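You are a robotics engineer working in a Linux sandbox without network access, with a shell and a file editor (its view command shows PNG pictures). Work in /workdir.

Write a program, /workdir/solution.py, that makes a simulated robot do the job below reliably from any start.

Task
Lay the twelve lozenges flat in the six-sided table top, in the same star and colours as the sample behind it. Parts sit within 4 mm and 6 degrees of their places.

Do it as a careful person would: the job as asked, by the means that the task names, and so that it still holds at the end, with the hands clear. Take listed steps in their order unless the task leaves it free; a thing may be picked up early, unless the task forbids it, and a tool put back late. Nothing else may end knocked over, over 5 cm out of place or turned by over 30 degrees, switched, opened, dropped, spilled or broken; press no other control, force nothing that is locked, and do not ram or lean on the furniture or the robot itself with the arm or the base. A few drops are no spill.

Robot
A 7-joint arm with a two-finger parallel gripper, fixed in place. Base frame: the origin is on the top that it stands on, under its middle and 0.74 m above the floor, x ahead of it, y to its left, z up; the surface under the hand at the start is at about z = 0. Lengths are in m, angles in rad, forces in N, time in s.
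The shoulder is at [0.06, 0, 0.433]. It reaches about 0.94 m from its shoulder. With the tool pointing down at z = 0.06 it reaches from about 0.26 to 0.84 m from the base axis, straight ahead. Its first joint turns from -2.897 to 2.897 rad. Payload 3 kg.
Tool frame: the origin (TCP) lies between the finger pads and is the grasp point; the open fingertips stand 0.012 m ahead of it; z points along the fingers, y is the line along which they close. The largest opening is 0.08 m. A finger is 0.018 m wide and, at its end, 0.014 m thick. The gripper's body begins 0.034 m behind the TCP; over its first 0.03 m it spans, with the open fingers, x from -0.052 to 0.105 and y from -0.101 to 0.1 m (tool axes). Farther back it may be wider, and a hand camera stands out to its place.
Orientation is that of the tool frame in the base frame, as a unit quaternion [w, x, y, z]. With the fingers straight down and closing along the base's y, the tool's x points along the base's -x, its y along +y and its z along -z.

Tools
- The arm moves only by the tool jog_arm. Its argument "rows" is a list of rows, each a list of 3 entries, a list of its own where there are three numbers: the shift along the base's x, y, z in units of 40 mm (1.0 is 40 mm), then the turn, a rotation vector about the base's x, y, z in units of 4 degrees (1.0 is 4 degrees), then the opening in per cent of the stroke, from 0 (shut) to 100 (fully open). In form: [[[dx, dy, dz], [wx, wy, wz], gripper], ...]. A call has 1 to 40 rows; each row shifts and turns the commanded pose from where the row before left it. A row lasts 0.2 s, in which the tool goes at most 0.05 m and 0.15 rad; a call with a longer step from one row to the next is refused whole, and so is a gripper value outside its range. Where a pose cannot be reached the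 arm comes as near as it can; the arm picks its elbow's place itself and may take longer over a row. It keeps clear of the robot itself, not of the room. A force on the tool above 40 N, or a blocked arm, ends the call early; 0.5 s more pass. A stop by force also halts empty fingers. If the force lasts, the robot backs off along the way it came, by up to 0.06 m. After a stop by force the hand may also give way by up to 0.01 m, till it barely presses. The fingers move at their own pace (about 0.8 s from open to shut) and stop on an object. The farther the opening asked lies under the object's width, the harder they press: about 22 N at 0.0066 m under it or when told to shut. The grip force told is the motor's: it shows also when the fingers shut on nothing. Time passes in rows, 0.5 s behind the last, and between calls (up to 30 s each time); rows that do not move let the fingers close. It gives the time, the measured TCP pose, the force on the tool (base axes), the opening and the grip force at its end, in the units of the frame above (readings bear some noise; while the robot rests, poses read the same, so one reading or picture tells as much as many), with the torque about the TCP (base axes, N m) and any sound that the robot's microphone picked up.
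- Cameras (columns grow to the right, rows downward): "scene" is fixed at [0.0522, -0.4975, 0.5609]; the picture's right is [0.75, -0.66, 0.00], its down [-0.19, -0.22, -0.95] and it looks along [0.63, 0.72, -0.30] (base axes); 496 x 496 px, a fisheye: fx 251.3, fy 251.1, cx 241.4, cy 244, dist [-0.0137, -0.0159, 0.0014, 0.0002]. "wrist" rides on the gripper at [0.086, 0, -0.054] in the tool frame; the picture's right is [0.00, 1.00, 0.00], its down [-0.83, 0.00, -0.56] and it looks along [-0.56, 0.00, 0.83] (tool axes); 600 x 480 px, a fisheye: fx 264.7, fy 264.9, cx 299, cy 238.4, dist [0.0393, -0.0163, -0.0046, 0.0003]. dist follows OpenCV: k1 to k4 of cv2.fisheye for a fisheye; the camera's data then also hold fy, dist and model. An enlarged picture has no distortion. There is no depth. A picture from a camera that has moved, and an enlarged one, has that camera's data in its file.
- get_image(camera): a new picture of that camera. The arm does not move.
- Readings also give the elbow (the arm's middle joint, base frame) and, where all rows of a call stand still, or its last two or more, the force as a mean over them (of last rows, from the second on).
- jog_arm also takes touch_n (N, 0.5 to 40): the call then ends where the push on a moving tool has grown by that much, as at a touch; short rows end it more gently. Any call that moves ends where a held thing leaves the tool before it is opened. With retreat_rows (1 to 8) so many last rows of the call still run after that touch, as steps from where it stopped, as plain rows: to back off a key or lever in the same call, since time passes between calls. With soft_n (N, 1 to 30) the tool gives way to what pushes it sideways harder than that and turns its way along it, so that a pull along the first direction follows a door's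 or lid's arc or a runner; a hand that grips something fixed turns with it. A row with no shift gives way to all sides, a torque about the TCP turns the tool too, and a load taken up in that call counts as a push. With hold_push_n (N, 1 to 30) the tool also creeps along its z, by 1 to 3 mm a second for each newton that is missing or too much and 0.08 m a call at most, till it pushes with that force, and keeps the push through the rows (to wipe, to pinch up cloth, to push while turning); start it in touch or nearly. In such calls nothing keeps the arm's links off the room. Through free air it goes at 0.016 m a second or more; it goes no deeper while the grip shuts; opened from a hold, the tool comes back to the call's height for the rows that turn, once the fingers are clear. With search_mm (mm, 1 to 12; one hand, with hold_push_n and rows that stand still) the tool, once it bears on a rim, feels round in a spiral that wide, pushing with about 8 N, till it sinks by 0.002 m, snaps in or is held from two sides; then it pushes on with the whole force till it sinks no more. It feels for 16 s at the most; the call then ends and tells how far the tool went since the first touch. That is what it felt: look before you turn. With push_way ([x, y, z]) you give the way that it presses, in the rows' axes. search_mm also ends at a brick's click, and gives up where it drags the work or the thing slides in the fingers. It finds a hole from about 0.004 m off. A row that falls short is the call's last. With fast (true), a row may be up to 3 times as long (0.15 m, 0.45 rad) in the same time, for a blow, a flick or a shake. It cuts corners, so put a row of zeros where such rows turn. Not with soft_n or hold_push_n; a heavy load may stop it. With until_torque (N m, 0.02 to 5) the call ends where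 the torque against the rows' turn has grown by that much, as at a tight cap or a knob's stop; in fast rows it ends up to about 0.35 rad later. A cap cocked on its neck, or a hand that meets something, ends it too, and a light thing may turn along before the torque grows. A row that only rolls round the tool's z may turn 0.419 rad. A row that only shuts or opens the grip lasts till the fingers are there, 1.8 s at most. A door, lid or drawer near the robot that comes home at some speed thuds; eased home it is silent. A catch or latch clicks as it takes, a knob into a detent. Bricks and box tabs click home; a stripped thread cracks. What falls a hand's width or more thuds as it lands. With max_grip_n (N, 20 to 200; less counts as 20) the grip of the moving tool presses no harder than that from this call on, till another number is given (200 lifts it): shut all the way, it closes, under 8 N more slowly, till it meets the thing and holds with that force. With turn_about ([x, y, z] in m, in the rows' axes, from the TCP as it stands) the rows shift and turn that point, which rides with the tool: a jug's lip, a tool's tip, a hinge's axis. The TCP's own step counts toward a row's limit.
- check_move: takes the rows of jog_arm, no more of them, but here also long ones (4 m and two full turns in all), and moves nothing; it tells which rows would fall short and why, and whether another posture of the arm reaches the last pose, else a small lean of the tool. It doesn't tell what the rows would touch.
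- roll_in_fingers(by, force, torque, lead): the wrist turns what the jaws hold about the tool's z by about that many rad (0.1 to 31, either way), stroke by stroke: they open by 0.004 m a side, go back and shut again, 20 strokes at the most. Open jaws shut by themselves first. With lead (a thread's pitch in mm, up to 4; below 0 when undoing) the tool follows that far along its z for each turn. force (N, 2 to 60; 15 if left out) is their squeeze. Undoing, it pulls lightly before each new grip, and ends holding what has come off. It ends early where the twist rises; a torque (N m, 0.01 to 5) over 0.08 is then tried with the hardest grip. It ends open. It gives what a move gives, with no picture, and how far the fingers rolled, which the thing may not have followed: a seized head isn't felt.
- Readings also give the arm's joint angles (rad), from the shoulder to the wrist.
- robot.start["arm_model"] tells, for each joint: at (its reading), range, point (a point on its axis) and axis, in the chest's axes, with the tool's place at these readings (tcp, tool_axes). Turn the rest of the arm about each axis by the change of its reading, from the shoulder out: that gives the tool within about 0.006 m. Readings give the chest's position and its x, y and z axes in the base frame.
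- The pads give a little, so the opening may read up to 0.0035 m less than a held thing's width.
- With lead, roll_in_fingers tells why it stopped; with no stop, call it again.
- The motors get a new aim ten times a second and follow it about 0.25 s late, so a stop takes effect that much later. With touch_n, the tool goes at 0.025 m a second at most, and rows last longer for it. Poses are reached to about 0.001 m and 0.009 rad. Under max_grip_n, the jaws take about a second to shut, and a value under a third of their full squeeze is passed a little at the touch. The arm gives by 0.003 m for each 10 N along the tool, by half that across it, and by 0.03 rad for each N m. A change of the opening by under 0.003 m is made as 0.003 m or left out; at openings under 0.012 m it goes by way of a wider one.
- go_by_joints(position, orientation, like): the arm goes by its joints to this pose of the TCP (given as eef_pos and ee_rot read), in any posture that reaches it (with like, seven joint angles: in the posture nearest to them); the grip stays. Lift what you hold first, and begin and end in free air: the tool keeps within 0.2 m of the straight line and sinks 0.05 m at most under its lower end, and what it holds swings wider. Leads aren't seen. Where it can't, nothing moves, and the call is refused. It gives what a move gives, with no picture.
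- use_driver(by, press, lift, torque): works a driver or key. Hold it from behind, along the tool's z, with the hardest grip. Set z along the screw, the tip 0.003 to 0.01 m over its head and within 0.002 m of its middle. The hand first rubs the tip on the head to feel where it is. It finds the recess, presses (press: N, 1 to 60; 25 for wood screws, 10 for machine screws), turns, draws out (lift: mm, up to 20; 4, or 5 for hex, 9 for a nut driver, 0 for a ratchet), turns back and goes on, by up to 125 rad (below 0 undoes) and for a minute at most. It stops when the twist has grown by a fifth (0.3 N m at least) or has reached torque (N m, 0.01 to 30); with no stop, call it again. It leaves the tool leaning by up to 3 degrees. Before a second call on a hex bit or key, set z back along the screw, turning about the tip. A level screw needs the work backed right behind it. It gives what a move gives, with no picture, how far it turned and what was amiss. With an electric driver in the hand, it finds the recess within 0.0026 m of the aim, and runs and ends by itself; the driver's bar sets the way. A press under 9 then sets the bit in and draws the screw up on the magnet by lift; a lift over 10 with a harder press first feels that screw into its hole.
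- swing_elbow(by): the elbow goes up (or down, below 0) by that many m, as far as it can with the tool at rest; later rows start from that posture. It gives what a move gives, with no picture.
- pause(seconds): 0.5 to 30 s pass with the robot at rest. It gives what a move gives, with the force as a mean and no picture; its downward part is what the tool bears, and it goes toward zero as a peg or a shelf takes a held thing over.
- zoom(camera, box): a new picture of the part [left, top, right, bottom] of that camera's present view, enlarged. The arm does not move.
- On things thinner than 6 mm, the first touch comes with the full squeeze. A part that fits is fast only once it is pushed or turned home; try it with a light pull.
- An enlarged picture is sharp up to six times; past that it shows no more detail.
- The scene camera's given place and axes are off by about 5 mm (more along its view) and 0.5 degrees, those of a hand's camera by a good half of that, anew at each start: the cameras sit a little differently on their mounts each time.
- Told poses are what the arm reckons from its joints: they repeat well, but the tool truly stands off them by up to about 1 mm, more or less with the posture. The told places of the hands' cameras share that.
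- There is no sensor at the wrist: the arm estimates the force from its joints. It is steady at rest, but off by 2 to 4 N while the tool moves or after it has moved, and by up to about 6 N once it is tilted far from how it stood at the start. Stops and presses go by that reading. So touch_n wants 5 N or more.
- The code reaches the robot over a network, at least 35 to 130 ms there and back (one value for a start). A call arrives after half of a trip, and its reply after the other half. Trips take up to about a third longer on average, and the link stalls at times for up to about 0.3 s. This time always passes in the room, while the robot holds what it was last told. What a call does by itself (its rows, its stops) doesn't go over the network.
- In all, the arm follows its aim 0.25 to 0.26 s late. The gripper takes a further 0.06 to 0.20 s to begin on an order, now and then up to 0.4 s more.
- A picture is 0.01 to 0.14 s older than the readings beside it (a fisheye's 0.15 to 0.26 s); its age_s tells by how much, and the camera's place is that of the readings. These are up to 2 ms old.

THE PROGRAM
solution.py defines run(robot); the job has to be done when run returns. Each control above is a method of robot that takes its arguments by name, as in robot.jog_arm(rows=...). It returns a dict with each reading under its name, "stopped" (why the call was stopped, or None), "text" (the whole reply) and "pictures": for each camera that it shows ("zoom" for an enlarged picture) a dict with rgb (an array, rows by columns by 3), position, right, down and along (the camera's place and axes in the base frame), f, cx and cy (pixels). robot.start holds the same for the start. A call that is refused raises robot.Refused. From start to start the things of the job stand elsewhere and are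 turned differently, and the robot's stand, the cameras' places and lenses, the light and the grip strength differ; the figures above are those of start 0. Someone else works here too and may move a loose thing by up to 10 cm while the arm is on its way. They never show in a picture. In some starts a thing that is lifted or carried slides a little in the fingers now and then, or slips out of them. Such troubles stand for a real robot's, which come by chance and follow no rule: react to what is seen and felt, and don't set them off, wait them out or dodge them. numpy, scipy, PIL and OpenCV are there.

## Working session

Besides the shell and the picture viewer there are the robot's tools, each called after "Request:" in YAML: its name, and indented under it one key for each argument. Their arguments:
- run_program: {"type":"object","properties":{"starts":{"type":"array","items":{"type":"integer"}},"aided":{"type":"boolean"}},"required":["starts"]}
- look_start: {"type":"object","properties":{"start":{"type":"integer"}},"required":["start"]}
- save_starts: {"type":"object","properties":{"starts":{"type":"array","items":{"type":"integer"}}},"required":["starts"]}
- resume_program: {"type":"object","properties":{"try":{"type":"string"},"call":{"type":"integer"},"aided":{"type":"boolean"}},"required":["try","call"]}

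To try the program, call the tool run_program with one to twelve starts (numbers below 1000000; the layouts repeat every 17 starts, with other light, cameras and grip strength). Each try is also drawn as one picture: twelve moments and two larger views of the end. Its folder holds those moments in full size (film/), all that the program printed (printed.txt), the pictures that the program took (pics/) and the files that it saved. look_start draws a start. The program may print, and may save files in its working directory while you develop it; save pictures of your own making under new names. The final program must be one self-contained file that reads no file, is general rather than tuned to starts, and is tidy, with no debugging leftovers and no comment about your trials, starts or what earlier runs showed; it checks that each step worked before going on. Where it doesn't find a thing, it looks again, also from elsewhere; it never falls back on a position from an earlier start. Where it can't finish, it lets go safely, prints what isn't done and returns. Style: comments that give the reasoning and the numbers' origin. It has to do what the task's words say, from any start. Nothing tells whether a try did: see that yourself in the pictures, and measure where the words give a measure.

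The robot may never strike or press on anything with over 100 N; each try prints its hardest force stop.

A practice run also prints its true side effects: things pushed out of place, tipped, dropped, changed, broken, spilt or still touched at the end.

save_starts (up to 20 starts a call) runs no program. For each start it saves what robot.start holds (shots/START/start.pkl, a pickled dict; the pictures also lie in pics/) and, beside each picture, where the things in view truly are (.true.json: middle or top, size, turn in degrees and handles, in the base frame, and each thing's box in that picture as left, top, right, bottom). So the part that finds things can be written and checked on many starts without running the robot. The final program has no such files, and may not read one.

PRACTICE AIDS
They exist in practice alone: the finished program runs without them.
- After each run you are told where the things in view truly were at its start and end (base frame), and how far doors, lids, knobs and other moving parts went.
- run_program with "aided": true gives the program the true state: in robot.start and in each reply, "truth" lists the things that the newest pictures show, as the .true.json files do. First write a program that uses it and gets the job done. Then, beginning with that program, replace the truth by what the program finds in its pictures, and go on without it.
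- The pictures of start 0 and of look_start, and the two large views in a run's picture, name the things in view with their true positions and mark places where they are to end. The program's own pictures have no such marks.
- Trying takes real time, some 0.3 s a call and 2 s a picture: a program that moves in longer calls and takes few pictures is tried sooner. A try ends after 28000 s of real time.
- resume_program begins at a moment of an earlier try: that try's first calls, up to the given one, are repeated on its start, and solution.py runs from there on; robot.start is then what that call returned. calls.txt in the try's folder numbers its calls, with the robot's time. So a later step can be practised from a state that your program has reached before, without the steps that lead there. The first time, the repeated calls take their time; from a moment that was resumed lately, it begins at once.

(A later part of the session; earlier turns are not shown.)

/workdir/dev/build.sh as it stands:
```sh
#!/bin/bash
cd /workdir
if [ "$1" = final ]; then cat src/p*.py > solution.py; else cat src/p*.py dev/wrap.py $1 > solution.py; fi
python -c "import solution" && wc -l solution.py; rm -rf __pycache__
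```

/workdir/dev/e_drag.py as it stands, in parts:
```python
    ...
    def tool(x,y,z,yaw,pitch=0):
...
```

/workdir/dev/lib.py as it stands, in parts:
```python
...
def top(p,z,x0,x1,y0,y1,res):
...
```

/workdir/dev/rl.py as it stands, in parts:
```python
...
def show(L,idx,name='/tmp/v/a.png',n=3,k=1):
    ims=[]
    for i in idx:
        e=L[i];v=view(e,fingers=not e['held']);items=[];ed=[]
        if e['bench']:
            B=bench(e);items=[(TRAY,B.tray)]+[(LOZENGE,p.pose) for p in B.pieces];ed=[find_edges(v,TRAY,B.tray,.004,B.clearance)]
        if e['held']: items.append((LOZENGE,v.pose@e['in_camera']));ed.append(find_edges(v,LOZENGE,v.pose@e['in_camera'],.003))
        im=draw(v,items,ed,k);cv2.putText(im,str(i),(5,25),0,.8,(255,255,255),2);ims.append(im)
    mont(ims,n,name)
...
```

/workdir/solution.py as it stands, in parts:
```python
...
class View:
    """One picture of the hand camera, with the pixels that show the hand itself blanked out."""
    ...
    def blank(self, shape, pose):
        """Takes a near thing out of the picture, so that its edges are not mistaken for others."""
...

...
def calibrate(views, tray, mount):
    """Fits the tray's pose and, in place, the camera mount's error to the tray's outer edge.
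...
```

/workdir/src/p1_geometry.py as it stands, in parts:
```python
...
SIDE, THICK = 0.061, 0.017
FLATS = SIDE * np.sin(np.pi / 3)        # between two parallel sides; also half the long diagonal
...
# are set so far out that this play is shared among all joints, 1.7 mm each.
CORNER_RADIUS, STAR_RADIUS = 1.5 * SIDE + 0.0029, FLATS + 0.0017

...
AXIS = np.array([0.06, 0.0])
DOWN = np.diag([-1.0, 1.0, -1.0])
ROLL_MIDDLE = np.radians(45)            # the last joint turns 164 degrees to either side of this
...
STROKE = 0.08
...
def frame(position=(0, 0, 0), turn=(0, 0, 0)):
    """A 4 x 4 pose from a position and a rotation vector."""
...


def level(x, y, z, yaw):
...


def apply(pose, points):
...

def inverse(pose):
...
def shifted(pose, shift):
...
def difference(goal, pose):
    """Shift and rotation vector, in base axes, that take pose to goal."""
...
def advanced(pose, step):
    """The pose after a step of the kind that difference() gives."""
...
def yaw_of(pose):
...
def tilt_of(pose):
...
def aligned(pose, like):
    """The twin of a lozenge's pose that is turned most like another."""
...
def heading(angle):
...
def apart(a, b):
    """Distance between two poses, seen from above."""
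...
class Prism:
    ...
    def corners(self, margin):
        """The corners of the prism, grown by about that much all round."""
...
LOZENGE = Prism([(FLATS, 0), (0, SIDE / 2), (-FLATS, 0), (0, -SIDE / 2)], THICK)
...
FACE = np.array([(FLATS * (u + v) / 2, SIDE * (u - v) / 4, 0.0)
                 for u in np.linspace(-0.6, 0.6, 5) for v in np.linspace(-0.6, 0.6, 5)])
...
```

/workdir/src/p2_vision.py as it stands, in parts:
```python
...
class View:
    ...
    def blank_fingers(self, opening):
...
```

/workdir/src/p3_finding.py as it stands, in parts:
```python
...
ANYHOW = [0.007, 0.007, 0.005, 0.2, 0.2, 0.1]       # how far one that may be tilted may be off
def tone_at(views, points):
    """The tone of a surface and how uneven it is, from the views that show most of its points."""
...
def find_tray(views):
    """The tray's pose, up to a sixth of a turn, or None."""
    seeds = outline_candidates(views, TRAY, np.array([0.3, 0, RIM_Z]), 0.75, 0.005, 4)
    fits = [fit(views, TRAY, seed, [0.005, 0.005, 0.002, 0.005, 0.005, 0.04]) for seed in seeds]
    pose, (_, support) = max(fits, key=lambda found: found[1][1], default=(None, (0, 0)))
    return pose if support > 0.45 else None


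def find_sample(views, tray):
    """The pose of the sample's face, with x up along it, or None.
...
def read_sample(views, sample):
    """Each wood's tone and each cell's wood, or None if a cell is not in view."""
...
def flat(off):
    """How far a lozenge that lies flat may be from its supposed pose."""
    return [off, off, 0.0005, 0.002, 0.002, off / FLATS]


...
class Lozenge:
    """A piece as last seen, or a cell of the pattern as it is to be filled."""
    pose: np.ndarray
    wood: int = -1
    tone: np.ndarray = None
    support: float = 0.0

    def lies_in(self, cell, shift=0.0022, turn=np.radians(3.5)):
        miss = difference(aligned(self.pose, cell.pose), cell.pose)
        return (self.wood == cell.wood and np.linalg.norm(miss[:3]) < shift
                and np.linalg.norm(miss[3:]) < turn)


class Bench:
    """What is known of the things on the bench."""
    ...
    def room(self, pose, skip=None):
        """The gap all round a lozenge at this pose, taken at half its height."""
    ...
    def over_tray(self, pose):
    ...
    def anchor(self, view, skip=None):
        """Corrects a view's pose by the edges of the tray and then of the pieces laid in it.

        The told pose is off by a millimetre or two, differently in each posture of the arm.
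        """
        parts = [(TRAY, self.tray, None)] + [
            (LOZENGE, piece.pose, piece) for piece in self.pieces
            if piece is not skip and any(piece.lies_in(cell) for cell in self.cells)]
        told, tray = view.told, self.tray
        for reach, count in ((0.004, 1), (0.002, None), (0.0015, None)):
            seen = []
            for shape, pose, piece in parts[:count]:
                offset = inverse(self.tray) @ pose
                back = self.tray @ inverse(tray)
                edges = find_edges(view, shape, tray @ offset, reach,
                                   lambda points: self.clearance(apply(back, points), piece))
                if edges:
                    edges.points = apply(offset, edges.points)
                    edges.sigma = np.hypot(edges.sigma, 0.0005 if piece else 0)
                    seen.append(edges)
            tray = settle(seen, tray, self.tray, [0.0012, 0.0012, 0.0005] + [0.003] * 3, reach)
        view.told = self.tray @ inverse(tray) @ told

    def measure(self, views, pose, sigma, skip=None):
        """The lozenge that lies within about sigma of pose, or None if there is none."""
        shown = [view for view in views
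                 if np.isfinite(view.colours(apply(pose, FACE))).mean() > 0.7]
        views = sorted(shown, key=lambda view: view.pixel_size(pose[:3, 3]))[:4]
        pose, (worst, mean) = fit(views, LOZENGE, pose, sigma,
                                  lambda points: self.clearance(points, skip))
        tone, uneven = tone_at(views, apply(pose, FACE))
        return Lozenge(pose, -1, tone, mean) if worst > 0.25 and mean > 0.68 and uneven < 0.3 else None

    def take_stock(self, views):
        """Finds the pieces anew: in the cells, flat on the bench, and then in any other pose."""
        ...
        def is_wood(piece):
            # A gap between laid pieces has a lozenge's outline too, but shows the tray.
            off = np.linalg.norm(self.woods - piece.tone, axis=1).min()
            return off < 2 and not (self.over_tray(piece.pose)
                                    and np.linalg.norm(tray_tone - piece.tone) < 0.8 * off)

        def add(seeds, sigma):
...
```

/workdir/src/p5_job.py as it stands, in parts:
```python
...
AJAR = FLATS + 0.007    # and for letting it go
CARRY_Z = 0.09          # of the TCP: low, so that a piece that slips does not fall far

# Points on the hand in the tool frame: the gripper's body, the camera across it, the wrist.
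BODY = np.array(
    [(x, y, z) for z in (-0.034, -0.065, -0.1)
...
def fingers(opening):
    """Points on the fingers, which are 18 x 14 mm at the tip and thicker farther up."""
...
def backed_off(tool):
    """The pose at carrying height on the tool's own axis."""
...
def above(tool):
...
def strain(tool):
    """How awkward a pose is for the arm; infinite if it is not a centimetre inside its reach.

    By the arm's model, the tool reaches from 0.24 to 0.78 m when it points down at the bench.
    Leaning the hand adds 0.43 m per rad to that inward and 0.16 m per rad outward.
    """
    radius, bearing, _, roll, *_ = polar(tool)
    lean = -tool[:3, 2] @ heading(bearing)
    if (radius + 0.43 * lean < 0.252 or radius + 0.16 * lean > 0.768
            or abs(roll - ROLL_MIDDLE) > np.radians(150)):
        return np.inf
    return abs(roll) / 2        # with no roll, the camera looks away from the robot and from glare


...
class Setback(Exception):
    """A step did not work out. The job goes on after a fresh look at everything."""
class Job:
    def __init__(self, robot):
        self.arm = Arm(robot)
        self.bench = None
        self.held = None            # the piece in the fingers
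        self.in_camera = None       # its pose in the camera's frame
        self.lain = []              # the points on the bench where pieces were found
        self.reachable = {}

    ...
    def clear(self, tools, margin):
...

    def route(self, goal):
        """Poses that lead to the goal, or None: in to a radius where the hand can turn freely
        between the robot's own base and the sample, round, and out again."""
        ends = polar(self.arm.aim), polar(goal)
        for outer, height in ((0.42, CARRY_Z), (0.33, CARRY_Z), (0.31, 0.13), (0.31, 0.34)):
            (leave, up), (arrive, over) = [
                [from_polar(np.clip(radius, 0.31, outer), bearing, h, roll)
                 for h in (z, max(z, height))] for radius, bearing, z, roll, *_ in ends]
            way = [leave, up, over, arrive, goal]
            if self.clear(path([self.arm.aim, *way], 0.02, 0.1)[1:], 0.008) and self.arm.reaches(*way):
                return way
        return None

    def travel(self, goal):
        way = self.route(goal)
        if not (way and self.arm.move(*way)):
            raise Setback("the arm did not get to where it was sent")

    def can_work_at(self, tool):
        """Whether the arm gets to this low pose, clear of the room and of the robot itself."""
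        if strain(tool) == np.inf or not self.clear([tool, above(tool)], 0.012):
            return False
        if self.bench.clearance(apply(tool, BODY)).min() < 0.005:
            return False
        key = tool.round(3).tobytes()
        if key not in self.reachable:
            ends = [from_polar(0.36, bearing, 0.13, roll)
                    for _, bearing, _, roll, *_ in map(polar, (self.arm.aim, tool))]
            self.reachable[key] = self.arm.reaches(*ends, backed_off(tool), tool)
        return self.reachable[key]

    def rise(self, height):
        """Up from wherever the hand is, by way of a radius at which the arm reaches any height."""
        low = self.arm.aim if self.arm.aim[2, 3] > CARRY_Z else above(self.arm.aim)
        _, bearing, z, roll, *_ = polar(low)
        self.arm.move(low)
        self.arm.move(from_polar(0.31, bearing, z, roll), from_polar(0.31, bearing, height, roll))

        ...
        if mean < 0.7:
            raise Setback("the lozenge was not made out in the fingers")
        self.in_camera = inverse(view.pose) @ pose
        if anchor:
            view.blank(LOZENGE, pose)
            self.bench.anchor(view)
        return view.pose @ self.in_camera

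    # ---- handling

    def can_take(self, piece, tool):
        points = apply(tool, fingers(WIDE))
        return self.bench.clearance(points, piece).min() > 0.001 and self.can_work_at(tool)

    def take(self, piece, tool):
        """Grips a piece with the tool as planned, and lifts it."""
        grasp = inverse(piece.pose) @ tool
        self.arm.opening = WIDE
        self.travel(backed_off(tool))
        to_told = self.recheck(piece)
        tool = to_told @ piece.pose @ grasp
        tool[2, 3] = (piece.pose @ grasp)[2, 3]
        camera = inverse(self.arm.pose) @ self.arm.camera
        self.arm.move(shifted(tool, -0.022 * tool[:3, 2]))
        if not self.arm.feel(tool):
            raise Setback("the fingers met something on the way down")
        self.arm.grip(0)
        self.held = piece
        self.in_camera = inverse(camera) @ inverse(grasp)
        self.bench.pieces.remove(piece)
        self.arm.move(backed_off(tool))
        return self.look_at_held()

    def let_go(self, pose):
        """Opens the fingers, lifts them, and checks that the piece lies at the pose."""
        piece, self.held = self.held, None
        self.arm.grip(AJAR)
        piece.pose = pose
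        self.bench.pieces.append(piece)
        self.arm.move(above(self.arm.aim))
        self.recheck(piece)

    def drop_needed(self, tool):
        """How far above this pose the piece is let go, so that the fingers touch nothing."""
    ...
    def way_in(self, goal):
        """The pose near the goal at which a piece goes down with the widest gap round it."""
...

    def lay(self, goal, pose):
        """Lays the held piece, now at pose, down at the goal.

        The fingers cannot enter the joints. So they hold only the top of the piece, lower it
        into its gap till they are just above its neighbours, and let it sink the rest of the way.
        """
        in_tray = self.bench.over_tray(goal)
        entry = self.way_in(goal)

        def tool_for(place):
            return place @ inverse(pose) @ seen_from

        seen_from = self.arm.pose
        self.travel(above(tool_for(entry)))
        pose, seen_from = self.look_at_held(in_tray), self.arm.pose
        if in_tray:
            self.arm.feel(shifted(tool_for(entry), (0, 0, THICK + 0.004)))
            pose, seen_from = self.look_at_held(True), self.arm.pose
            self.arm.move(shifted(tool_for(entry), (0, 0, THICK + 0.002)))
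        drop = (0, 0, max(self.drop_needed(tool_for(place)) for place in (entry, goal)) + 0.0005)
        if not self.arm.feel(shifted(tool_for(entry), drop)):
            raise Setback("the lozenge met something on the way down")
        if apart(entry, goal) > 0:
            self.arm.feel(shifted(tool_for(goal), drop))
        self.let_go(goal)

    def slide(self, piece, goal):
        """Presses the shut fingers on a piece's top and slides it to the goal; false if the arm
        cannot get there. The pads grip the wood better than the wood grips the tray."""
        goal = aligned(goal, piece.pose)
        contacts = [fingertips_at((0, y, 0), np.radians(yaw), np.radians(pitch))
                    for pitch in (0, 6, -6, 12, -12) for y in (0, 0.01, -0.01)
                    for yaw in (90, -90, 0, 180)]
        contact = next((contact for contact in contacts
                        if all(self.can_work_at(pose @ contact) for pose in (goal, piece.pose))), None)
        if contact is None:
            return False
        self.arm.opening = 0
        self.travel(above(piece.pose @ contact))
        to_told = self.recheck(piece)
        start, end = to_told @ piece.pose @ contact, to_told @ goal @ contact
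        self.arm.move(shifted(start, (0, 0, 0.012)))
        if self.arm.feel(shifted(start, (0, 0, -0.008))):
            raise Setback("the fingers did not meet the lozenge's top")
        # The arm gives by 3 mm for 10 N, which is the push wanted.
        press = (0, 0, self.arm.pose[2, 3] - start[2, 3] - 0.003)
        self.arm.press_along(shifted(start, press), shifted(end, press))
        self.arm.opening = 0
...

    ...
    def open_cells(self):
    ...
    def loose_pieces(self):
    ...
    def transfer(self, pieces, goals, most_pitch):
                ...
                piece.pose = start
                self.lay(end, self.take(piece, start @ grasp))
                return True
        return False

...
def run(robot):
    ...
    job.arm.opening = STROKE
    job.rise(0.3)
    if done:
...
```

```bash
cd /workdir && cat > src/p4_arm.py <<'EOF'


# ---------------------------------------------------------------- the arm

def polar(pose):
    """A tool pose as (radius, bearing, height, roll, lean out, lean aside) about the first joint.

    Paths that are straight in these numbers go round the base, and since the roll is counted
    within the last joint's range, they never wind that joint past its ends.
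    """
    x, y = pose[:2, 3] - AXIS
    bearing = np.arctan2(y, x)
    turn = Rotation.from_rotvec((0, 0, -bearing)) * Rotation.from_matrix(pose[:3, :3] @ DOWN)
    roll = 2 * np.arctan2(*turn.as_quat()[2:])
    aside, out, _ = (turn * Rotation.from_rotvec((0, 0, -roll))).as_rotvec()
    roll = (roll - ROLL_MIDDLE + np.pi) % (2 * np.pi) + ROLL_MIDDLE - np.pi
    return np.array([np.hypot(x, y), bearing, pose[2, 3], roll, out, aside])


def from_polar(radius, bearing, height, roll=0.0, out=0.0, aside=0.0):
    pose = level(*(AXIS + radius * heading(bearing)[:2]), height, bearing)
    pose = pose @ frame(turn=(aside, out, 0)) @ level(0, 0, 0, roll)
    pose[:3, :3] = pose[:3, :3] @ DOWN
    return pose


def path(poses, length=0.045, angle=0.135):
    """The steps from the first pose through the others; by default just under a row's limits."""
    def between(a, b, count):
        return [from_polar(*numbers) for numbers in np.linspace(a, b, count + 1)]

    steps = []
    for a, b in itertools.pairwise(map(polar, poses)):
        sixths = np.array([difference(*pair) for pair in itertools.pairwise(between(a, b, 6))])
        longest = (np.linalg.norm(sixths.reshape(6, 2, 3), axis=2) / (length, angle)).max()
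        steps += between(a, b, int(np.ceil(6 * longest - 1e-3)))[1:]
    return steps


class Arm:
    """Moves the tool to poses in the base frame and takes pictures with the hand camera."""

    def __init__(self, robot):
        self.robot = robot
        self.mount = np.eye(4)
        self._read(robot.start)
        self.aim = self.pose
        self.opening = self.width

    def _read(self, reply):
        w, *xyz = reply["ee_rot"]
        self.pose = frame(reply["eef_pos"], Rotation.from_quat([*xyz, w]).as_rotvec())
        self.width = reply["width"]
        self.swivel = abs(reply["joint angles"][2])     # 0 with the elbow straight up

    def _rows(self, steps):
        changes = [difference(b, a) for a, b in itertools.pairwise([self.aim, *steps])]
        return [[(change[:3] / 0.04).tolist(), (np.degrees(change[3:]) / 4).tolist(),
                 float(np.clip(100 * self.opening / STROKE, 0, 100))] for change in changes]

    def _jog(self, steps, **guard):
        """Runs the steps; false if they were stopped or fell short."""
        for first in range(0, len(steps), 40):
            part = steps[first:first + 40]
            reply = self.robot.jog_arm(rows=self._rows(part), **guard)
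            self._read(reply)
            miss = difference(self.pose, part[-1])
            if reply["stopped"] or np.linalg.norm(miss[:3]) > 0.006 or abs(miss[3:]).max() > 0.04:
                self.aim = self.pose
                return False
            # Rows count from the commanded pose, which is not told. Friction leaves the tool a
            # little short of it, so the reckoning is drawn only half way to each reading.
            self.aim = advanced(part[-1], miss / 2)
        return True

    def move(self, *poses):
        """Through free air at full speed. A still row lets the arm settle for a picture."""
        return self._jog(path([self.aim, *poses]) + [poses[-1]])

    def feel(self, *poses, force=7.0):
        """Slowly, ending at a touch; the arm's force reading is off by up to 4 N on the move."""
        return self._jog(path([self.aim, *poses], 0.004, 0.03) + [poses[-1]], touch_n=force)

    def press_along(self, *poses):
        """Slowly, with no stop at a touch."""
        return self._jog(path([self.aim, poses[0]]) + [poses[0]] * 2 + path(poses, 0.004, 0.03))

    def grip(self, opening):
        self.opening = opening
        self._jog([self.aim] * 3)

    def raise_elbow(self):
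        """The arm swings its elbow aside near the base and leaves it there, which costs reach."""
        if self.swivel > 0.25:
            self._read(self.robot.swing_elbow(by=0.2))
            self.aim = self.pose

    def untwist(self):
        """High above the bench: back to the plain posture, if the shoulder has turned over."""
        if self.swivel > 1:
            _, bearing, *_ = polar(self.pose)
            goal = from_polar(0.4, bearing, 0.4)
            *xyz, w = Rotation.from_matrix(goal[:3, :3]).as_quat().tolist()
            self._read(self.robot.go_by_joints(position=goal[:3, 3].tolist(), orientation=[w, *xyz],
                                               like=[bearing, -0.3, 0, 2.65, 0, 1.0, 0]))
            self.aim = self.pose

    def reaches(self, *poses):
        rows = self._rows(path([self.aim, *poses], 0.2, 0.6))
        return not rows or "would fall short" not in self.robot.check_move(rows=rows)

    def picture(self):
        return View(self.robot.get_image(camera="wrist")["pictures"]["wrist"], self.pose, self.mount)

    def look(self):
        view = self.picture()
        view.blank_fingers(self.width)
        return view
EOF
python - <<'EOF'
import re
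p='/workdir/src/p5_job.py';s=open(p).read()
def rep(a,b,cnt=1):
    global s
    assert s.count(a)>=1,a
    s=s.replace(a,b) if cnt==0 else s.replace(a,b,cnt)
def between(a,b,new):
    global s
    i=s.index(a);j=s.index(b,i);s=s[:i]+new+s[j:]
rep('''CARRY_Z = 0.09          # of the TCP: low, so that a piece that slips does not fall far
''','''CARRY_Z = 0.09          # of the TCP: low, so that a piece that slips does not fall far
RING = 0.34             # a radius at which the hand turns freely between the base and the sample
LEAN = np.radians(14)   # higher up, the hand leans out so far, or the elbow would fold to its stop
''')
rep('''    radius, bearing, _, roll, *_ = polar(tool)
    lean = -tool[:3, 2] @ heading(bearing)
''','''    radius, _, _, roll, lean, _ = polar(tool)
''')
rep('''        self.in_camera = None       # its pose in the camera's frame
''','''        self.in_hand = None         # its pose in the tool frame
''')
between('    def route(self, goal):','    def can_work_at','''    def route(self, goal):
        """Poses that lead to the goal, or None: in to a radius where the hand can turn, round,
        and out again. It goes higher only if the sample is in the way."""
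        ends = polar(self.arm.aim), polar(goal)
        for outer, height in ((0.42, CARRY_Z), (RING, CARRY_Z), (RING, 0.13), (RING, 0.33)):
            (leave, up), (arrive, over) = [
                [from_polar(np.clip(radius, RING, outer), bearing, h, roll, LEAN * (h > 0.1))
                 for h in (z, max(z, height))] for radius, bearing, z, roll, *_ in ends]
            way = [leave, up, over, arrive, goal]
            if (self.clear(path([self.arm.aim, *way], 0.02, 0.1)[1:], 0.008)
                    and self.arm.reaches(*way)):
                return way
        return None

    def travel(self, goal):
        self.arm.raise_elbow()
        way = self.route(goal)
        if not (way and self.arm.move(*way)):
            raise Setback("the arm did not get to where it was sent")

''')
between('    def rise(self, height):','    # ---- handling','''    def rise(self):
        """Up from wherever the hand is, to where it passes over everything."""
        if self.arm.aim[2, 3] < CARRY_Z:
            self.arm.move(above(self.arm.aim))
        _, bearing, height, roll, *_ = polar(self.arm.aim)
        self.arm.move(from_polar(RING + 0.01, bearing, height, roll, LEAN))
        self.arm.raise_elbow()
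        self.arm.move(from_polar(RING + 0.01, bearing, 0.33, roll, LEAN))
        self.arm.untwist()

    # ---- looking

    def survey(self, attempt):
        """Finds everything anew. Each further attempt looks from other places."""
        radius, height, turn = ((0.36, 0.33, 0), (0.44, 0.38, 16), (0.35, 0.31, -10))[attempt % 3]
        bearings = np.radians(np.arange(-112, 113, 32) + turn)[slice(None) if attempt else slice(1, -1)]
        if polar(self.arm.aim)[1] > 0:
            bearings = bearings[::-1]
        self.arm.opening = STROKE
        self.rise()
        views = [self.arm.look() for bearing in bearings
                 if self.arm.move(from_polar(radius, bearing, height, 0, LEAN))]
        tray = find_tray(views)
        sample = None if tray is None else find_sample(views, tray)
        if sample is None:
            raise Setback("the table top and its sample were not both found")
        # From a little higher and with the hand upright, it does not hide the sample's top.
        self.arm.move(from_polar(0.42, polar(sample)[1], 0.40))
        views.append(self.arm.look())
        reading = read_sample(views, sample)
        if reading is None:
            raise Setback("the sample's pattern was not all in view")
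        self.bench = Bench(tray, sample, *reading)
        close = self.tray_views()
        self.bench = Bench(calibrate(views + close, tray, self.arm.mount), sample, *reading)
        for view in close:
            self.bench.anchor(view)
        self.bench.take_stock(views + close)
        self.lain = self.lain or [np.array([*piece.pose[:2, 3], THICK])
                                  for piece in self.bench.pieces]
        self.reachable.clear()

    def tray_views(self):
        """Close views of the tray with the hand turned four ways."""
        radius, bearing, *_ = polar(self.bench.tray)
        views = []
        for height, roll in ((0.17, 0), (0.14, -1.3), (0.14, 1.5), (0.14, 2.6)):
            way = self.route(from_polar(max(radius + 0.02, RING), bearing, height, roll, LEAN))
            if way and self.arm.move(*way):
                views.append(self.arm.look())
        return views

    def recheck(self, piece):
        """Measures a piece from where the hand is, since it may have moved. Gives the change
        from true poses to those that the arm would tell there."""
        view = self.arm.look()
        fix = self.bench.anchor(view, piece) if self.bench.over_tray(piece.pose) else np.eye(4)
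        sigma = flat(0.003) if tilt_of(piece.pose) < 0.03 else ANYHOW
        seen = self.bench.measure([view], piece.pose, sigma, piece)
        if seen is None or np.linalg.norm(seen.tone - self.bench.woods[piece.wood]) > 1.6:
            raise Setback("a lozenge is not where it was expected")
        piece.pose = seen.pose
        return inverse(fix)

    def look_at_held(self, anchor=False):
        """Measures how the piece sits in the fingers. Gives the change from true poses to told
        ones, which is found from the tray in the same picture if anchor is set."""
        if not abs(self.arm.width - FLATS) < 0.004:
            raise Setback("the fingers do not hold a lozenge")
        view = self.arm.picture()
        told = view.told
        view.told = inverse(view.tool) @ told
        # Between the pads it can slide along the tool's x and z, and turn about its y.
        fits = [fit([view], LOZENGE, self.in_hand, sigma) for sigma in (
            [0.001] * 3 + [0.01] * 3, [0.006, 0.001, 0.004, 0.01, 0.15, 0.01])]
        (kept, (_, support)), (slid, (_, slid_support)) = fits
        if max(support, slid_support) < 0.7:
            raise Setback("the lozenge was not made out in the fingers")
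        self.in_hand = slid if slid_support > support + 0.04 else kept
        if not anchor:
            return np.eye(4)
        view.told = told
        view.blank_fingers(self.arm.width)
        view.blank(apply(view.tool @ self.in_hand, LOZENGE.corners(0.002)))
        return inverse(self.bench.anchor(view))

''')
between('        camera = inverse(self.arm.pose) @ self.arm.camera','    def let_go','''        self.arm.move(shifted(tool, -0.022 * tool[:3, 2]))
        if not self.arm.feel(tool):
            raise Setback("the fingers met something on the way down")
        self.arm.grip(0)
        self.held, self.in_hand = piece, inverse(grasp)
        self.in_hand[1, 3] = 0
        self.bench.pieces.remove(piece)
        self.arm.move(backed_off(tool))
        self.look_at_held()

''')
between('    def lay(self, goal, pose):','    def slide','''    def lay(self, goal):
        """Lays the held piece down at the goal.

        The fingers cannot enter the joints. So they hold only the top of the piece, lower it
        into its gap till they are just above its neighbours, and let it sink the rest of the way.
        """
        def tool_for(place, height):
            return shifted(to_told @ place @ inverse(self.in_hand), (0, 0, height))

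        in_tray = self.bench.over_tray(goal)
        entry = self.way_in(goal)
        self.travel(above(entry @ inverse(self.in_hand)))
        to_told = self.look_at_held(in_tray)
        if in_tray:
            self.arm.feel(tool_for(entry, THICK + 0.004))
            to_told = self.look_at_held(True)
            self.arm.move(tool_for(entry, THICK + 0.002))
        drop = max(self.drop_needed(place @ inverse(self.in_hand)) for place in (entry, goal))
        if drop > THICK - 0.004:
            raise Setback("the lozenge sits too deep in the fingers")
        if not self.arm.feel(tool_for(entry, drop + 0.0005)):
            raise Setback("the lozenge met something on the way down")
        if apart(entry, goal) > 0:
            self.arm.feel(tool_for(goal, drop + 0.0005))
        self.let_go(goal)

''')
rep('''                self.lay(end, self.take(piece, start @ grasp))
''','''                self.take(piece, start @ grasp)
                self.lay(end)
''')
rep('job.rise(0.3)','job.rise()')
open(p,'w').write(s)

p='/workdir/src/p3_finding.py';s=open(p).read()
rep('support > 0.45','support > 0.53')
rep('''        view.told = self.tray @ inverse(tray) @ told
''','''        fix = self.tray @ inverse(tray)
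        view.told = fix @ view.told
        return fix
''')
rep('''        told, tray = view.told, self.tray
''','''        tray = self.tray
''')
rep('''        The told pose is off by a millimetre or two, differently in each posture of the arm.
''','''        The told pose is off by a millimetre or two, differently in each posture of the arm.
        Gives the correction.
''')
rep('[off, off, 0.0005, 0.002, 0.002, off / FLATS]','[off, off, 0.0001, 0.001, 0.001, off / FLATS]')
rep('''    support: float = 0.0
''','''    uneven: float = 0.0
    support: float = 0.0
''')
rep('''        tone, uneven = tone_at(views, apply(pose, FACE))
        return Lozenge(pose, -1, tone, mean) if worst > 0.25 and mean > 0.68 and uneven < 0.3 else None
''','''        if worst > 0.25 and mean > 0.68:
            return Lozenge(pose, -1, *tone_at(views, apply(pose, FACE)), mean)
        return None
''')
rep('''            return off < 2 and not (self.over_tray(piece.pose)
                                    and np.linalg.norm(tray_tone - piece.tone) < 0.8 * off)
''','''            gap = self.over_tray(piece.pose) and np.linalg.norm(tray_tone - piece.tone) < 0.8 * off
            return off < 2 and piece.uneven < 0.3 and not gap
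''')
open(p,'w').write(s)
p='/workdir/src/p1_geometry.py';s=open(p).read()
rep('1.5 * SIDE + 0.0029, FLATS + 0.0017','1.5 * SIDE + 0.0029, FLATS + 0.0016')
open(p,'w').write(s)
EOF
cat > dev/wrap.py <<'EOF'


# ======== development logging (not part of the final program)
import pickle as _pk, time as _tm
_run=run
def run(robot):
    LOG=[];S={'truth':[],'r':robot.start,'n':0,'pic':0,'cm':0,'fits':[],'anch':None,'j4':0,'j3':0}
    def f(a,k=1000,d=1): return np.round(np.asarray(a)*k,d).tolist()
    def js(): return f(S['r']['joint angles'],1,2)
    class R:
        start=robot.start;Refused=robot.Refused
        def jog_arm(s,**k):
            r=robot.jog_arm(**k);S['r']=r;S['n']+=1
            if r['stopped'] or 'out of reach' in r['text']: print('     [call %d] stop:'%S['n'],(r['stopped'] or 'OUT OF REACH')[:90],r['eef_pos'],r['contact_force'],r['width'],js())
            return r
        def swing_elbow(s,**k):
            b=js();r=robot.swing_elbow(**k);S['r']=r;S['n']+=1;print('     swing',b,js());return r
        def go_by_joints(s,**k):
            b=js();r=robot.go_by_joints(**k);S['r']=r;S['n']+=1;print('     UNTWIST',b,js());return r
        def check_move(s,**k):
            S['n']+=1;S['cm']+=1;return robot.check_move(**k)
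        def get_image(s,**k):
            r=robot.get_image(**k);S['truth']=r.get('truth',[]);S['n']+=1;S['pic']+=1;return r
        def __getattr__(s,n): return getattr(robot,n)
    def near(p):
        T=[t for t in S['truth'] if 'loz' in t['name']]
        if not T: return ''
        c=apply(p,(0,0,-THICK/2))
        t=min(T,key=lambda t:np.linalg.norm(np.array(t['centre'])-c))
        return 'T-est %s yaw %.1f tilt %s'%(f(np.array(t['centre'])-c),(t['yaw']-np.degrees(yaw_of(p))+90)%180-90,t['tilt'])
    def hook(cls,name,fn):
        old=getattr(cls,name)
        def new(self,*a,**k): return fn(old,self,*a,**k)
        setattr(cls,name,new)
    def look(old,self):
        v=old(self);j=S['job'];S['fits']=[];S['anch']=None
        LOG.append(dict(pic={k:x for k,x in v.lens.items()},tool=self.pose,width=self.width,mount=self.mount.copy(),truth=S['truth'],call=S['n'],in_hand=j.in_hand,held=j.held is not None,joints=js(),
            bench=None if j.bench is None else dict(tray=j.bench.tray,sample=j.bench.sample,woods=j.bench.woods,kinds=[c.wood for c in j.bench.cells],pieces=[(p.pose,p.wood) for p in j.bench.pieces])))
        return v
    hook(Arm,'picture',look)
    global fit
    _fit=fit
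    def fit(*a,**k):
        r=_fit(*a,**k);S['fits'].append(r);return r
    def anchor(old,self,view,*a):
        r=old(self,view,*a);S['anch']=r;return r
    hook(Bench,'anchor',anchor)
    def anch(p):
        return '' if S['anch'] is None else 'anchor %s'%f(difference(S['anch']@p,p))
    def sup(): return [f(r[1],1,2) for r in S['fits']]
    def survey(old,self,*a):
        S['job']=self;t=_tm.time();n=len(LOG);old(self,*a);B=self.bench
        print('survey',a,'pics %d-%d'%(n,len(LOG)-1),'call',S['n'],'t=%.0f'%S['r']['clock'],'pieces',len(B.pieces),np.bincount([p.wood for p in B.pieces]).tolist(),'kinds',''.join(str(c.wood) for c in B.cells),'open',len(self.open_cells()),'minsup %.2f'%min(p.support for p in B.pieces),'tray',f(B.tray[:2,3]),'%.2f'%np.degrees(yaw_of(B.tray)),'mount',f(difference(self.arm.mount,np.eye(4))),'real %.0f'%(_tm.time()-t))
        for p in self.loose_pieces():
            if B.over_tray(p.pose) or tilt_of(p.pose)>.03 or p.pose[2,3]>.02: print('   odd piece wood',p.wood,f(p.pose[:3,3]),'yaw %.1f tilt %.1f sup %.2f'%(np.degrees(yaw_of(p.pose)),np.degrees(tilt_of(p.pose)),p.support),near(p.pose))
        o=[]
        for k,c in enumerate(B.cells):
            for p in B.pieces:
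                if p.lies_in(c,.008,.2): o.append('%d:%.1f/%.1f'%(k,1000*apart(p.pose,c.pose),np.degrees(difference(aligned(p.pose,c.pose),c.pose)[5])))
        if o: print('   cells',' '.join(o))
    hook(Job,'survey',survey)
    def take(old,self,piece,tool):
        c=polar(tool);print('take wood',piece.wood,'r %.3f az %.0f roll %.0f lean %.0f'%(c[0],*np.degrees([c[1],c[3],c[4]])),'call',S['n'],'t=%.0f'%S['r']['clock'],'checks',S['cm'])
        return old(self,piece,tool)
    hook(Job,'take',take)
    def lay(old,self,goal,*a):
        k=int(np.argmin([apart(c.pose,goal) for c in self.bench.cells]));print('  lay cell',k,'off %.1f'%(1000*apart(self.bench.cells[k].pose,goal)),'room %.1f'%(1000*self.bench.room(self.way_in(goal))),'call',S['n'])
        return old(self,goal,*a)
    hook(Job,'lay',lay)
    def slide(old,self,piece,goal):
        print('slide by %.1f'%(1000*apart(piece.pose,goal)),'call',S['n']);return old(self,piece,goal)
    hook(Job,'slide',slide)
    def recheck(old,self,piece,*a):
        b=piece.pose
        try: return old(self,piece,*a)
        finally:
            d=difference(piece.pose,b);print('    recheck #%d'%(len(LOG)-1),f(d[:3]),'yaw %.1f'%np.degrees(d[5]),'sup',sup(),near(piece.pose),anch(piece.pose),'j',js()[1:4])
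    hook(Job,'recheck',recheck)
    def held(old,self,*a,**k):
        b=self.in_hand;p=None
        try:
            p=old(self,*a,**k);return p
        finally:
            if p is None: print('    held #%d FAILED'%(len(LOG)-1),'w',self.arm.width,'sup',sup())
            else:
                w=inverse(p)@self.arm.pose@self.in_hand
                d=difference(self.in_hand,b);print('    held #%d'%(len(LOG)-1),'w %.1f'%(1000*self.arm.width),'change',f(d[:3]),f(np.degrees(d[3:]),1),'sup',sup(),'tilt %.1f'%np.degrees(tilt_of(w)),near(w),anch(w))
    hook(Job,'look_at_held',held)
    try: _run(R())
    finally:
        print('end t=%.0f calls %d pics %d'%(S['r']['clock'],S['n'],S['pic']))
        for e in LOG: e['pic']['rgb']=cv2.imencode('.png',e['pic']['rgb'])[1]
        _pk.dump(LOG,open('log.pkl','wb'))
EOF
sed -i "s/v.pose@e\['in_camera'\]/e['tool']@e['in_hand']/g" dev/rl.py
dev/build.sh && python - <<'EOF'
import sys;sys.path.insert(0,'/workdir')
from solution import *
for c in [(.3,.4,.1,1.,.2,.1),(.5,-1.4,.1,3.2,-.2,.3),(.5,-1.4,.1,-1.9,0,0)]: print(np.round(polar(from_polar(*c))-c,6))
p=path([from_polar(.3,-1,.1,-1,.3),from_polar(.6,1,.2,3,-.2,.2)]);d=np.array([difference(*x) for x in itertools.pairwise(p)]);print(len(p),np.linalg.norm(d[:,:3],axis=1).max(),np.linalg.norm(d[:,3:],axis=1).max())
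print(path([p[0],p[0]]))
EOF
rm -rf __pycache__
```

```text
1287 solution.py
[ 0.  0.  0.  0. -0. -0.]
[ 0.  0.  0.  0. -0.  0.]
[ 0.  0.  0.  0.  0. -0.]
45 0.027431311406891205 0.1339065716700671
[]
```

Request:
run_program:
  starts: [3,7]
  aided: true

```text
start 3: the program ran to its end; ended at 806 s after 1800 calls; force stops 0; side effects: none; picture: runs/011_start3/film.png
truly, at the start (base frame, m): maple lozenge middle [0.156, 0.297, 0.009], turned -79.0 degrees; maple lozenge middle [0.35, -0.2, 0.009], turned -25.0 degrees; maple lozenge middle [0.507, 0.44, 0.009], turned -112.0 degrees; maple lozenge middle [0.159, -0.342, 0.009], turned -129.0 degrees; maple lozenge middle [0.462, 0.291, 0.009], turned -110.0 degrees; maple lozenge middle [0.334, -0.341, 0.009], turned -34.0 degrees; walnut lozenge middle [0.33, 0.302, 0.009], turned -14.0 degrees; cherry lozenge middle [0.46, -0.218, 0.009], turned -91.0 degrees; walnut lozenge middle [0.203, -0.2, 0.009], turned -88.0 degrees; cherry lozenge middle [0.385, 0.469, 0.009], turned 99.0 degrees; walnut lozenge middle [0.552, -0.209, 0.009], turned -99.0 degrees; cherry lozenge middle [0.183, 0.446, 0.009], turned -130.0 degrees
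truly, at the end (base frame, m): maple lozenge middle [0.435, 0.097, 0.017], turned 120.0 degrees; maple lozenge middle [0.354, 0.143, 0.017], turned 0.0 degrees; maple lozenge middle [0.354, -0.044, 0.017], turned -180.0 degrees; maple lozenge middle [0.273, 0.003, 0.017], turned -60.0 degrees; maple lozenge middle [0.273, 0.096, 0.017], turned -120.0 degrees; maple lozenge middle [0.435, 0.003, 0.017], turned 60.0 degrees; walnut lozenge middle [0.299, 0.049, 0.017], turned 0.0 degrees; cherry lozenge middle [0.408, 0.05, 0.017], turned 0.0 degrees; walnut lozenge middle [0.38, 0.096, 0.017], turned 60.0 degrees; cherry lozenge middle [0.327, 0.003, 0.017], turned 60.0 degrees; walnut lozenge middle [0.381, 0.003, 0.017], turned -60.0 degrees; cherry lozenge middle [0.326, 0.097, 0.017], turned 120.0 degrees; sample middle [0.635, 0.144, 0.144], turned -90.0 degrees; table top middle [0.354, 0.05, 0.01], turned -90.0 degrees
 25.2] yaw -59.8 tilt 0.0 sup 1.00 T-est [-0.6, 2.4, 0.3] yaw -0.2 tilt 0
   odd piece wood 2 [325.2, -0.0, 17.0] yaw 59.6 tilt 0.0 sup 1.00 T-est [1.8, 3.0, 8.5] yaw 0.4 tilt 0
   cells 0:1.1/-0.0 1:0.9/-0.1 2:0.9/-0.2 3:0.4/0.0 4:0.8/-0.4 7:0.5/-0.4 8:1.0/-1.0 9:1.1/-0.1 10:1.1/-0.0
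     swing [-1.09, 0.59, 1.06, 2.62, -0.94, 0.72, -1.94] [-0.49, 0.29, 0.56, 2.68, -0.38, 0.49, -2.33]
survey (0,) pics 116-126 call 993 t=608 pieces 12 [6, 3, 3] kinds 000000212121 open 1 minsup 0.92 tray [354.6, 48.7] 0.19 mount [0.1, 0.4, 2.7, -4.1, 1.4, -1.4] real 36
   odd piece wood 0 [434.4, 97.9, 17.0] yaw 120.0 tilt 0.0 sup 1.00 T-est [0.6, -0.9, 8.5] yaw 0.0 tilt 0
   cells 0:1.1/0.0 1:0.9/-0.0 2:0.9/-0.2 3:0.3/0.0 4:0.9/-0.4 6:0.7/0.5 7:0.6/-0.3 8:1.1/-1.0 9:1.2/-0.1 10:1.2/0.1 11:0.7/-0.0
     swing [-0.66, 0.34, 0.71, 2.67, -0.52, 0.52, -2.23] [-0.45, 0.28, 0.53, 2.69, -0.36, 0.48, -2.34]
survey (0,) pics 127-137 call 1201 t=667 pieces 12 [6, 3, 3] kinds 000000212121 open 1 minsup 0.92 tray [354.4, 48.5] 0.27 mount [-0.6, -0.4, 4.0, -3.9, 3.0, -1.4] real 36
   odd piece wood 0 [434.6, 97.7, 17.0] yaw 120.7 tilt 0.0 sup 1.00 T-est [0.4, -0.7, 8.5] yaw -0.7 tilt 0
   cells 0:1.1/-0.0 1:1.0/-0.1 2:0.9/-0.2 3:0.4/0.0 4:0.8/-0.4 6:0.5/0.5 7:0.6/-0.3 8:1.1/-1.1 9:1.2/-0.2 10:1.2/0.0 11:0.7/0.0
     swing [-0.62, 0.32, 0.67, 2.67, -0.48, 0.51, -2.26] [-0.43, 0.28, 0.52, 2.68, -0.35, 0.48, -2.35]
survey (0,) pics 138-148 call 1410 t=725 pieces 12 [6, 3, 3] kinds 000000212121 open 1 minsup 0.92 tray [354.6, 48.5] 0.24 mount [-0.3, 0.0, 3.2, -3.8, 2.2, -2.2] real 34
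   odd piece wood 0 [434.7, 97.7, 17.0] yaw 120.4 tilt 0.0 sup 1.00 T-est [0.3, -0.7, 8.5] yaw -0.4 tilt 0
   cells 0:1.1/-0.0 1:0.9/-0.1 2:0.9/-0.2 3:0.4/-0.0 4:0.8/-0.4 6:0.5/0.4 7:0.7/-0.4 8:1.0/-1.1 9:1.1/-0.2 10:1.2/0.1 11:0.7/0.0
     swing [-1.1, 0.6, 1.06, 2.62, -0.94, 0.72, -1.94] [-0.43, 0.28, 0.51, 2.69, -0.34, 0.48, -2.36]
survey (0,) pics 149-159 call 1618 t=783 pieces 12 [6, 3, 3] kinds 000000212121 open 1 minsup 0.78 tray [354.4, 48.3] 0.33 mount [-0.2, -0.4, 3.7, -4.0, 2.5, -4.2] real 35
   odd piece wood 0 [377.2, -0.1, 17.0] yaw 34.7 tilt 0.0 sup 0.78 T-est [3.8, 3.1, 8.5] yaw 85.3 tilt 0
   cells 0:1.1/-0.1 1:0.9/-0.1 2:0.9/-0.2 3:0.4/0.0 4:0.9/-0.4 6:0.6/0.5 7:0.6/-0.3 8:1.1/-1.1 9:1.2/-0.1 10:1.2/0.0 11:0.7/-0.0
     swing [-1.08, 0.58, 1.04, 2.63, -0.92, 0.7, -1.95] [-0.28, 0.26, 0.38, 2.69, -0.24, 0.46, -2.43]
Not done: 1 of the twelve places are not filled.
end t=806 calls 1800 pics 160

start 7: the program ran to its end; ended at 443 s after 364 calls; force stops 0; side effects: none; picture: runs/011_start7/film.png
truly, at the start (base frame, m): maple lozenge middle [0.23, 0.239, 0.009], turned -61.0 degrees; maple lozenge middle [0.35, -0.25, 0.009], turned -25.0 degrees; maple lozenge middle [0.522, 0.415, 0.009], turned -144.0 degrees; maple lozenge middle [0.172, -0.397, 0.009], turned -77.0 degrees; maple lozenge middle [0.46, 0.251, 0.009], turned -115.0 degrees; maple lozenge middle [0.326, -0.409, 0.009], turned 26.0 degrees; walnut lozenge middle [0.35, 0.25, 0.009], turned -25.0 degrees; cherry lozenge middle [0.462, -0.236, 0.009], turned -95.0 degrees; walnut lozenge middle [0.202, -0.241, 0.009], turned -78.0 degrees; cherry lozenge middle [0.369, 0.433, 0.009], turned -20.0 degrees; walnut lozenge middle [0.551, -0.249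, 0.009], turned -84.0 degrees; cherry lozenge middle [0.145, 0.396, 0.009], turned -135.0 degrees; sample middle [0.644, 0.061, 0.144], turned -91.0 degrees; table top middle [0.355, 0.0, 0.01], turned -90.0 degrees
truly, at the end (base frame, m): maple lozenge middle [0.436, -0.046, 0.017], turned -120.0 degrees; maple lozenge middle [0.354, -0.093, 0.017], turned 0.0 degrees; maple lozenge middle [0.355, 0.094, 0.017], turned 180.0 degrees; maple lozenge middle [0.274, -0.046, 0.017], turned -60.0 degrees; maple lozenge middle [0.274, 0.047, 0.017], turned -120.0 degrees; maple lozenge middle [0.436, 0.047, 0.017], turned 120.0 degrees; walnut lozenge middle [0.381, 0.047, 0.017], turned -120.0 degrees; cherry lozenge middle [0.327, -0.046, 0.017], turned -120.0 degrees; walnut lozenge middle [0.3, 0.0, 0.017], turned 0.0 degrees; cherry lozenge middle [0.409, 0.0, 0.017], turned 0.0 degrees; walnut lozenge middle [0.381, -0.046, 0.017], turned -60.0 degrees; cherry lozenge middle [0.328, 0.048, 0.017], turned 120.0 degrees; sample middle [0.644, 0.061, 0.144], turned -91.0 degrees; table top middle [0.355, 0.0, 0.01], turned -90.0 degrees
 tilt 0.2 T-est [0.7, 1.2, 0.1] yaw -0.2 tilt 0 anchor [-0.8, 0.1, -0.2, -1.3, -2.2, 0.5]
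    recheck #72 [0.0, 0.7, 0.0] yaw 0.3 sup [[1.0, 1.0]] T-est [-0.2, -0.0, 0.5] yaw -0.2 tilt 0 anchor [-0.7, 0.0, 0.4, -1.2, -3.1, -0.1] j [0.42, -0.11, 2.83]
take wood 1 r 0.550 az -27 roll -27 lean -0 call 293 t=353 checks 61
    recheck #73 [0.8, -0.6, 0.0] yaw 0.1 sup [[1.0, 1.0]] T-est [0.1, 1.2, 0.5] yaw 0.3 tilt 0  j [0.66, -0.02, 2.15]
    held #74 w 52.1 change [-0.1, -1.4, -0.5] [0.1, 0.4, 0.0] sup [[1.0, 1.0], [1.0, 1.0]] tilt 0.5 T-est [-0.1, 1.9, 0.0] yaw 0.3 tilt 0 
  lay cell 11 off 0.0 room 1.3 call 301
    held #75 w 52.1 change [0.6, -0.4, 0.2] [-0.0, -0.2, 0.0] sup [[0.6, 0.9], [0.6, 0.9]] tilt 0.4 T-est [-0.2, 1.5, 0.2] yaw 0.1 tilt 1 anchor [-0.5, -0.0, -0.1, -2.2, 0.6, -0.6]
    held #76 w 52.1 change [0.2, 0.0, -0.2] [-0.2, -0.3, -0.1] sup [[0.6, 0.9], [0.8, 0.9]] tilt 0.3 T-est [0.3, 1.3, 0.9] yaw 0.1 tilt 0 anchor [-0.3, -0.1, -0.0, -2.9, 0.8, -1.1]
    recheck #77 [0.8, -0.1, 0.0] yaw -0.1 sup [[0.4, 0.85]] T-est [-0.8, 2.0, 0.5] yaw 0.1 tilt 0 anchor [-0.5, -0.2, -0.0, -2.9, -0.4, -0.6] j [0.42, -0.01, 2.85]
take wood 2 r 0.531 az 54 roll -45 lean -0 call 314 t=376 checks 65
    recheck #78 [0.0, 0.1, 0.1] yaw -0.3 sup [[1.0, 1.0]] T-est [0.3, 0.9, 0.4] yaw 0.5 tilt 0  j [0.63, 0.01, 2.22]
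    held #79 w 52.1 change [-0.2, -1.5, 0.2] [0.2, 0.2, 0.1] sup [[1.0, 1.0], [1.0, 1.0]] tilt 0.4 T-est [0.2, 0.7, -0.1] yaw 0.5 tilt 0 
  lay cell 6 off 0.0 room 0.7 call 322
    held #80 w 52.1 change [-0.1, -0.0, 0.1] [-0.2, -0.1, -0.2] sup [[1.0, 1.0], [1.0, 1.0]] tilt 0.3 T-est [0.0, 1.0, 0.1] yaw 0.3 tilt 0 anchor [-0.8, -0.0, 0.0, -1.7, -1.4, -0.5]
    held #81 w 52.1 change [0.6, 0.3, -0.3] [0.4, -0.0, 0.2] sup [[1.0, 1.0], [1.0, 1.0]] tilt 0.2 T-est [1.2, 1.5, 1.0] yaw 0.0 tilt 0 anchor [-0.8, -0.6, -1.0, 0.0, 2.3, 1.4]
    recheck #82 [0.7, 0.3, 0.1] yaw -0.4 sup [[1.0, 1.0]] T-est [0.0, 0.5, 0.4] yaw 0.5 tilt 0 anchor [-0.5, -0.0, 0.2, -1.6, -2.7, 0.7] j [0.44, -0.05, 2.76]
survey (0,) pics 83-93 call 361 t=438 pieces 12 [6, 3, 3] kinds 000000212121 open 0 minsup 0.91 tray [354.0, -1.0] -0.14 mount [-0.2, -1.8, 1.3, -1.4, -0.9, 7.9] real 26
   cells 0:1.2/0.2 1:1.0/-0.1 2:0.9/0.1 3:0.7/0.0 4:1.3/-0.3 5:1.1/0.0 6:0.7/0.4 7:0.8/-0.2 8:1.8/-0.4 9:1.2/0.1 10:1.5/0.3 11:0.9/-0.4
     swing [-1.11, 0.47, 0.94, 2.64, -0.77, 0.61, -2.06] [-0.5, 0.27, 0.43, 2.69, -0.27, 0.47, -2.41]
All twelve lozenges lie in their places.
end t=443 calls 364 pics 94
```

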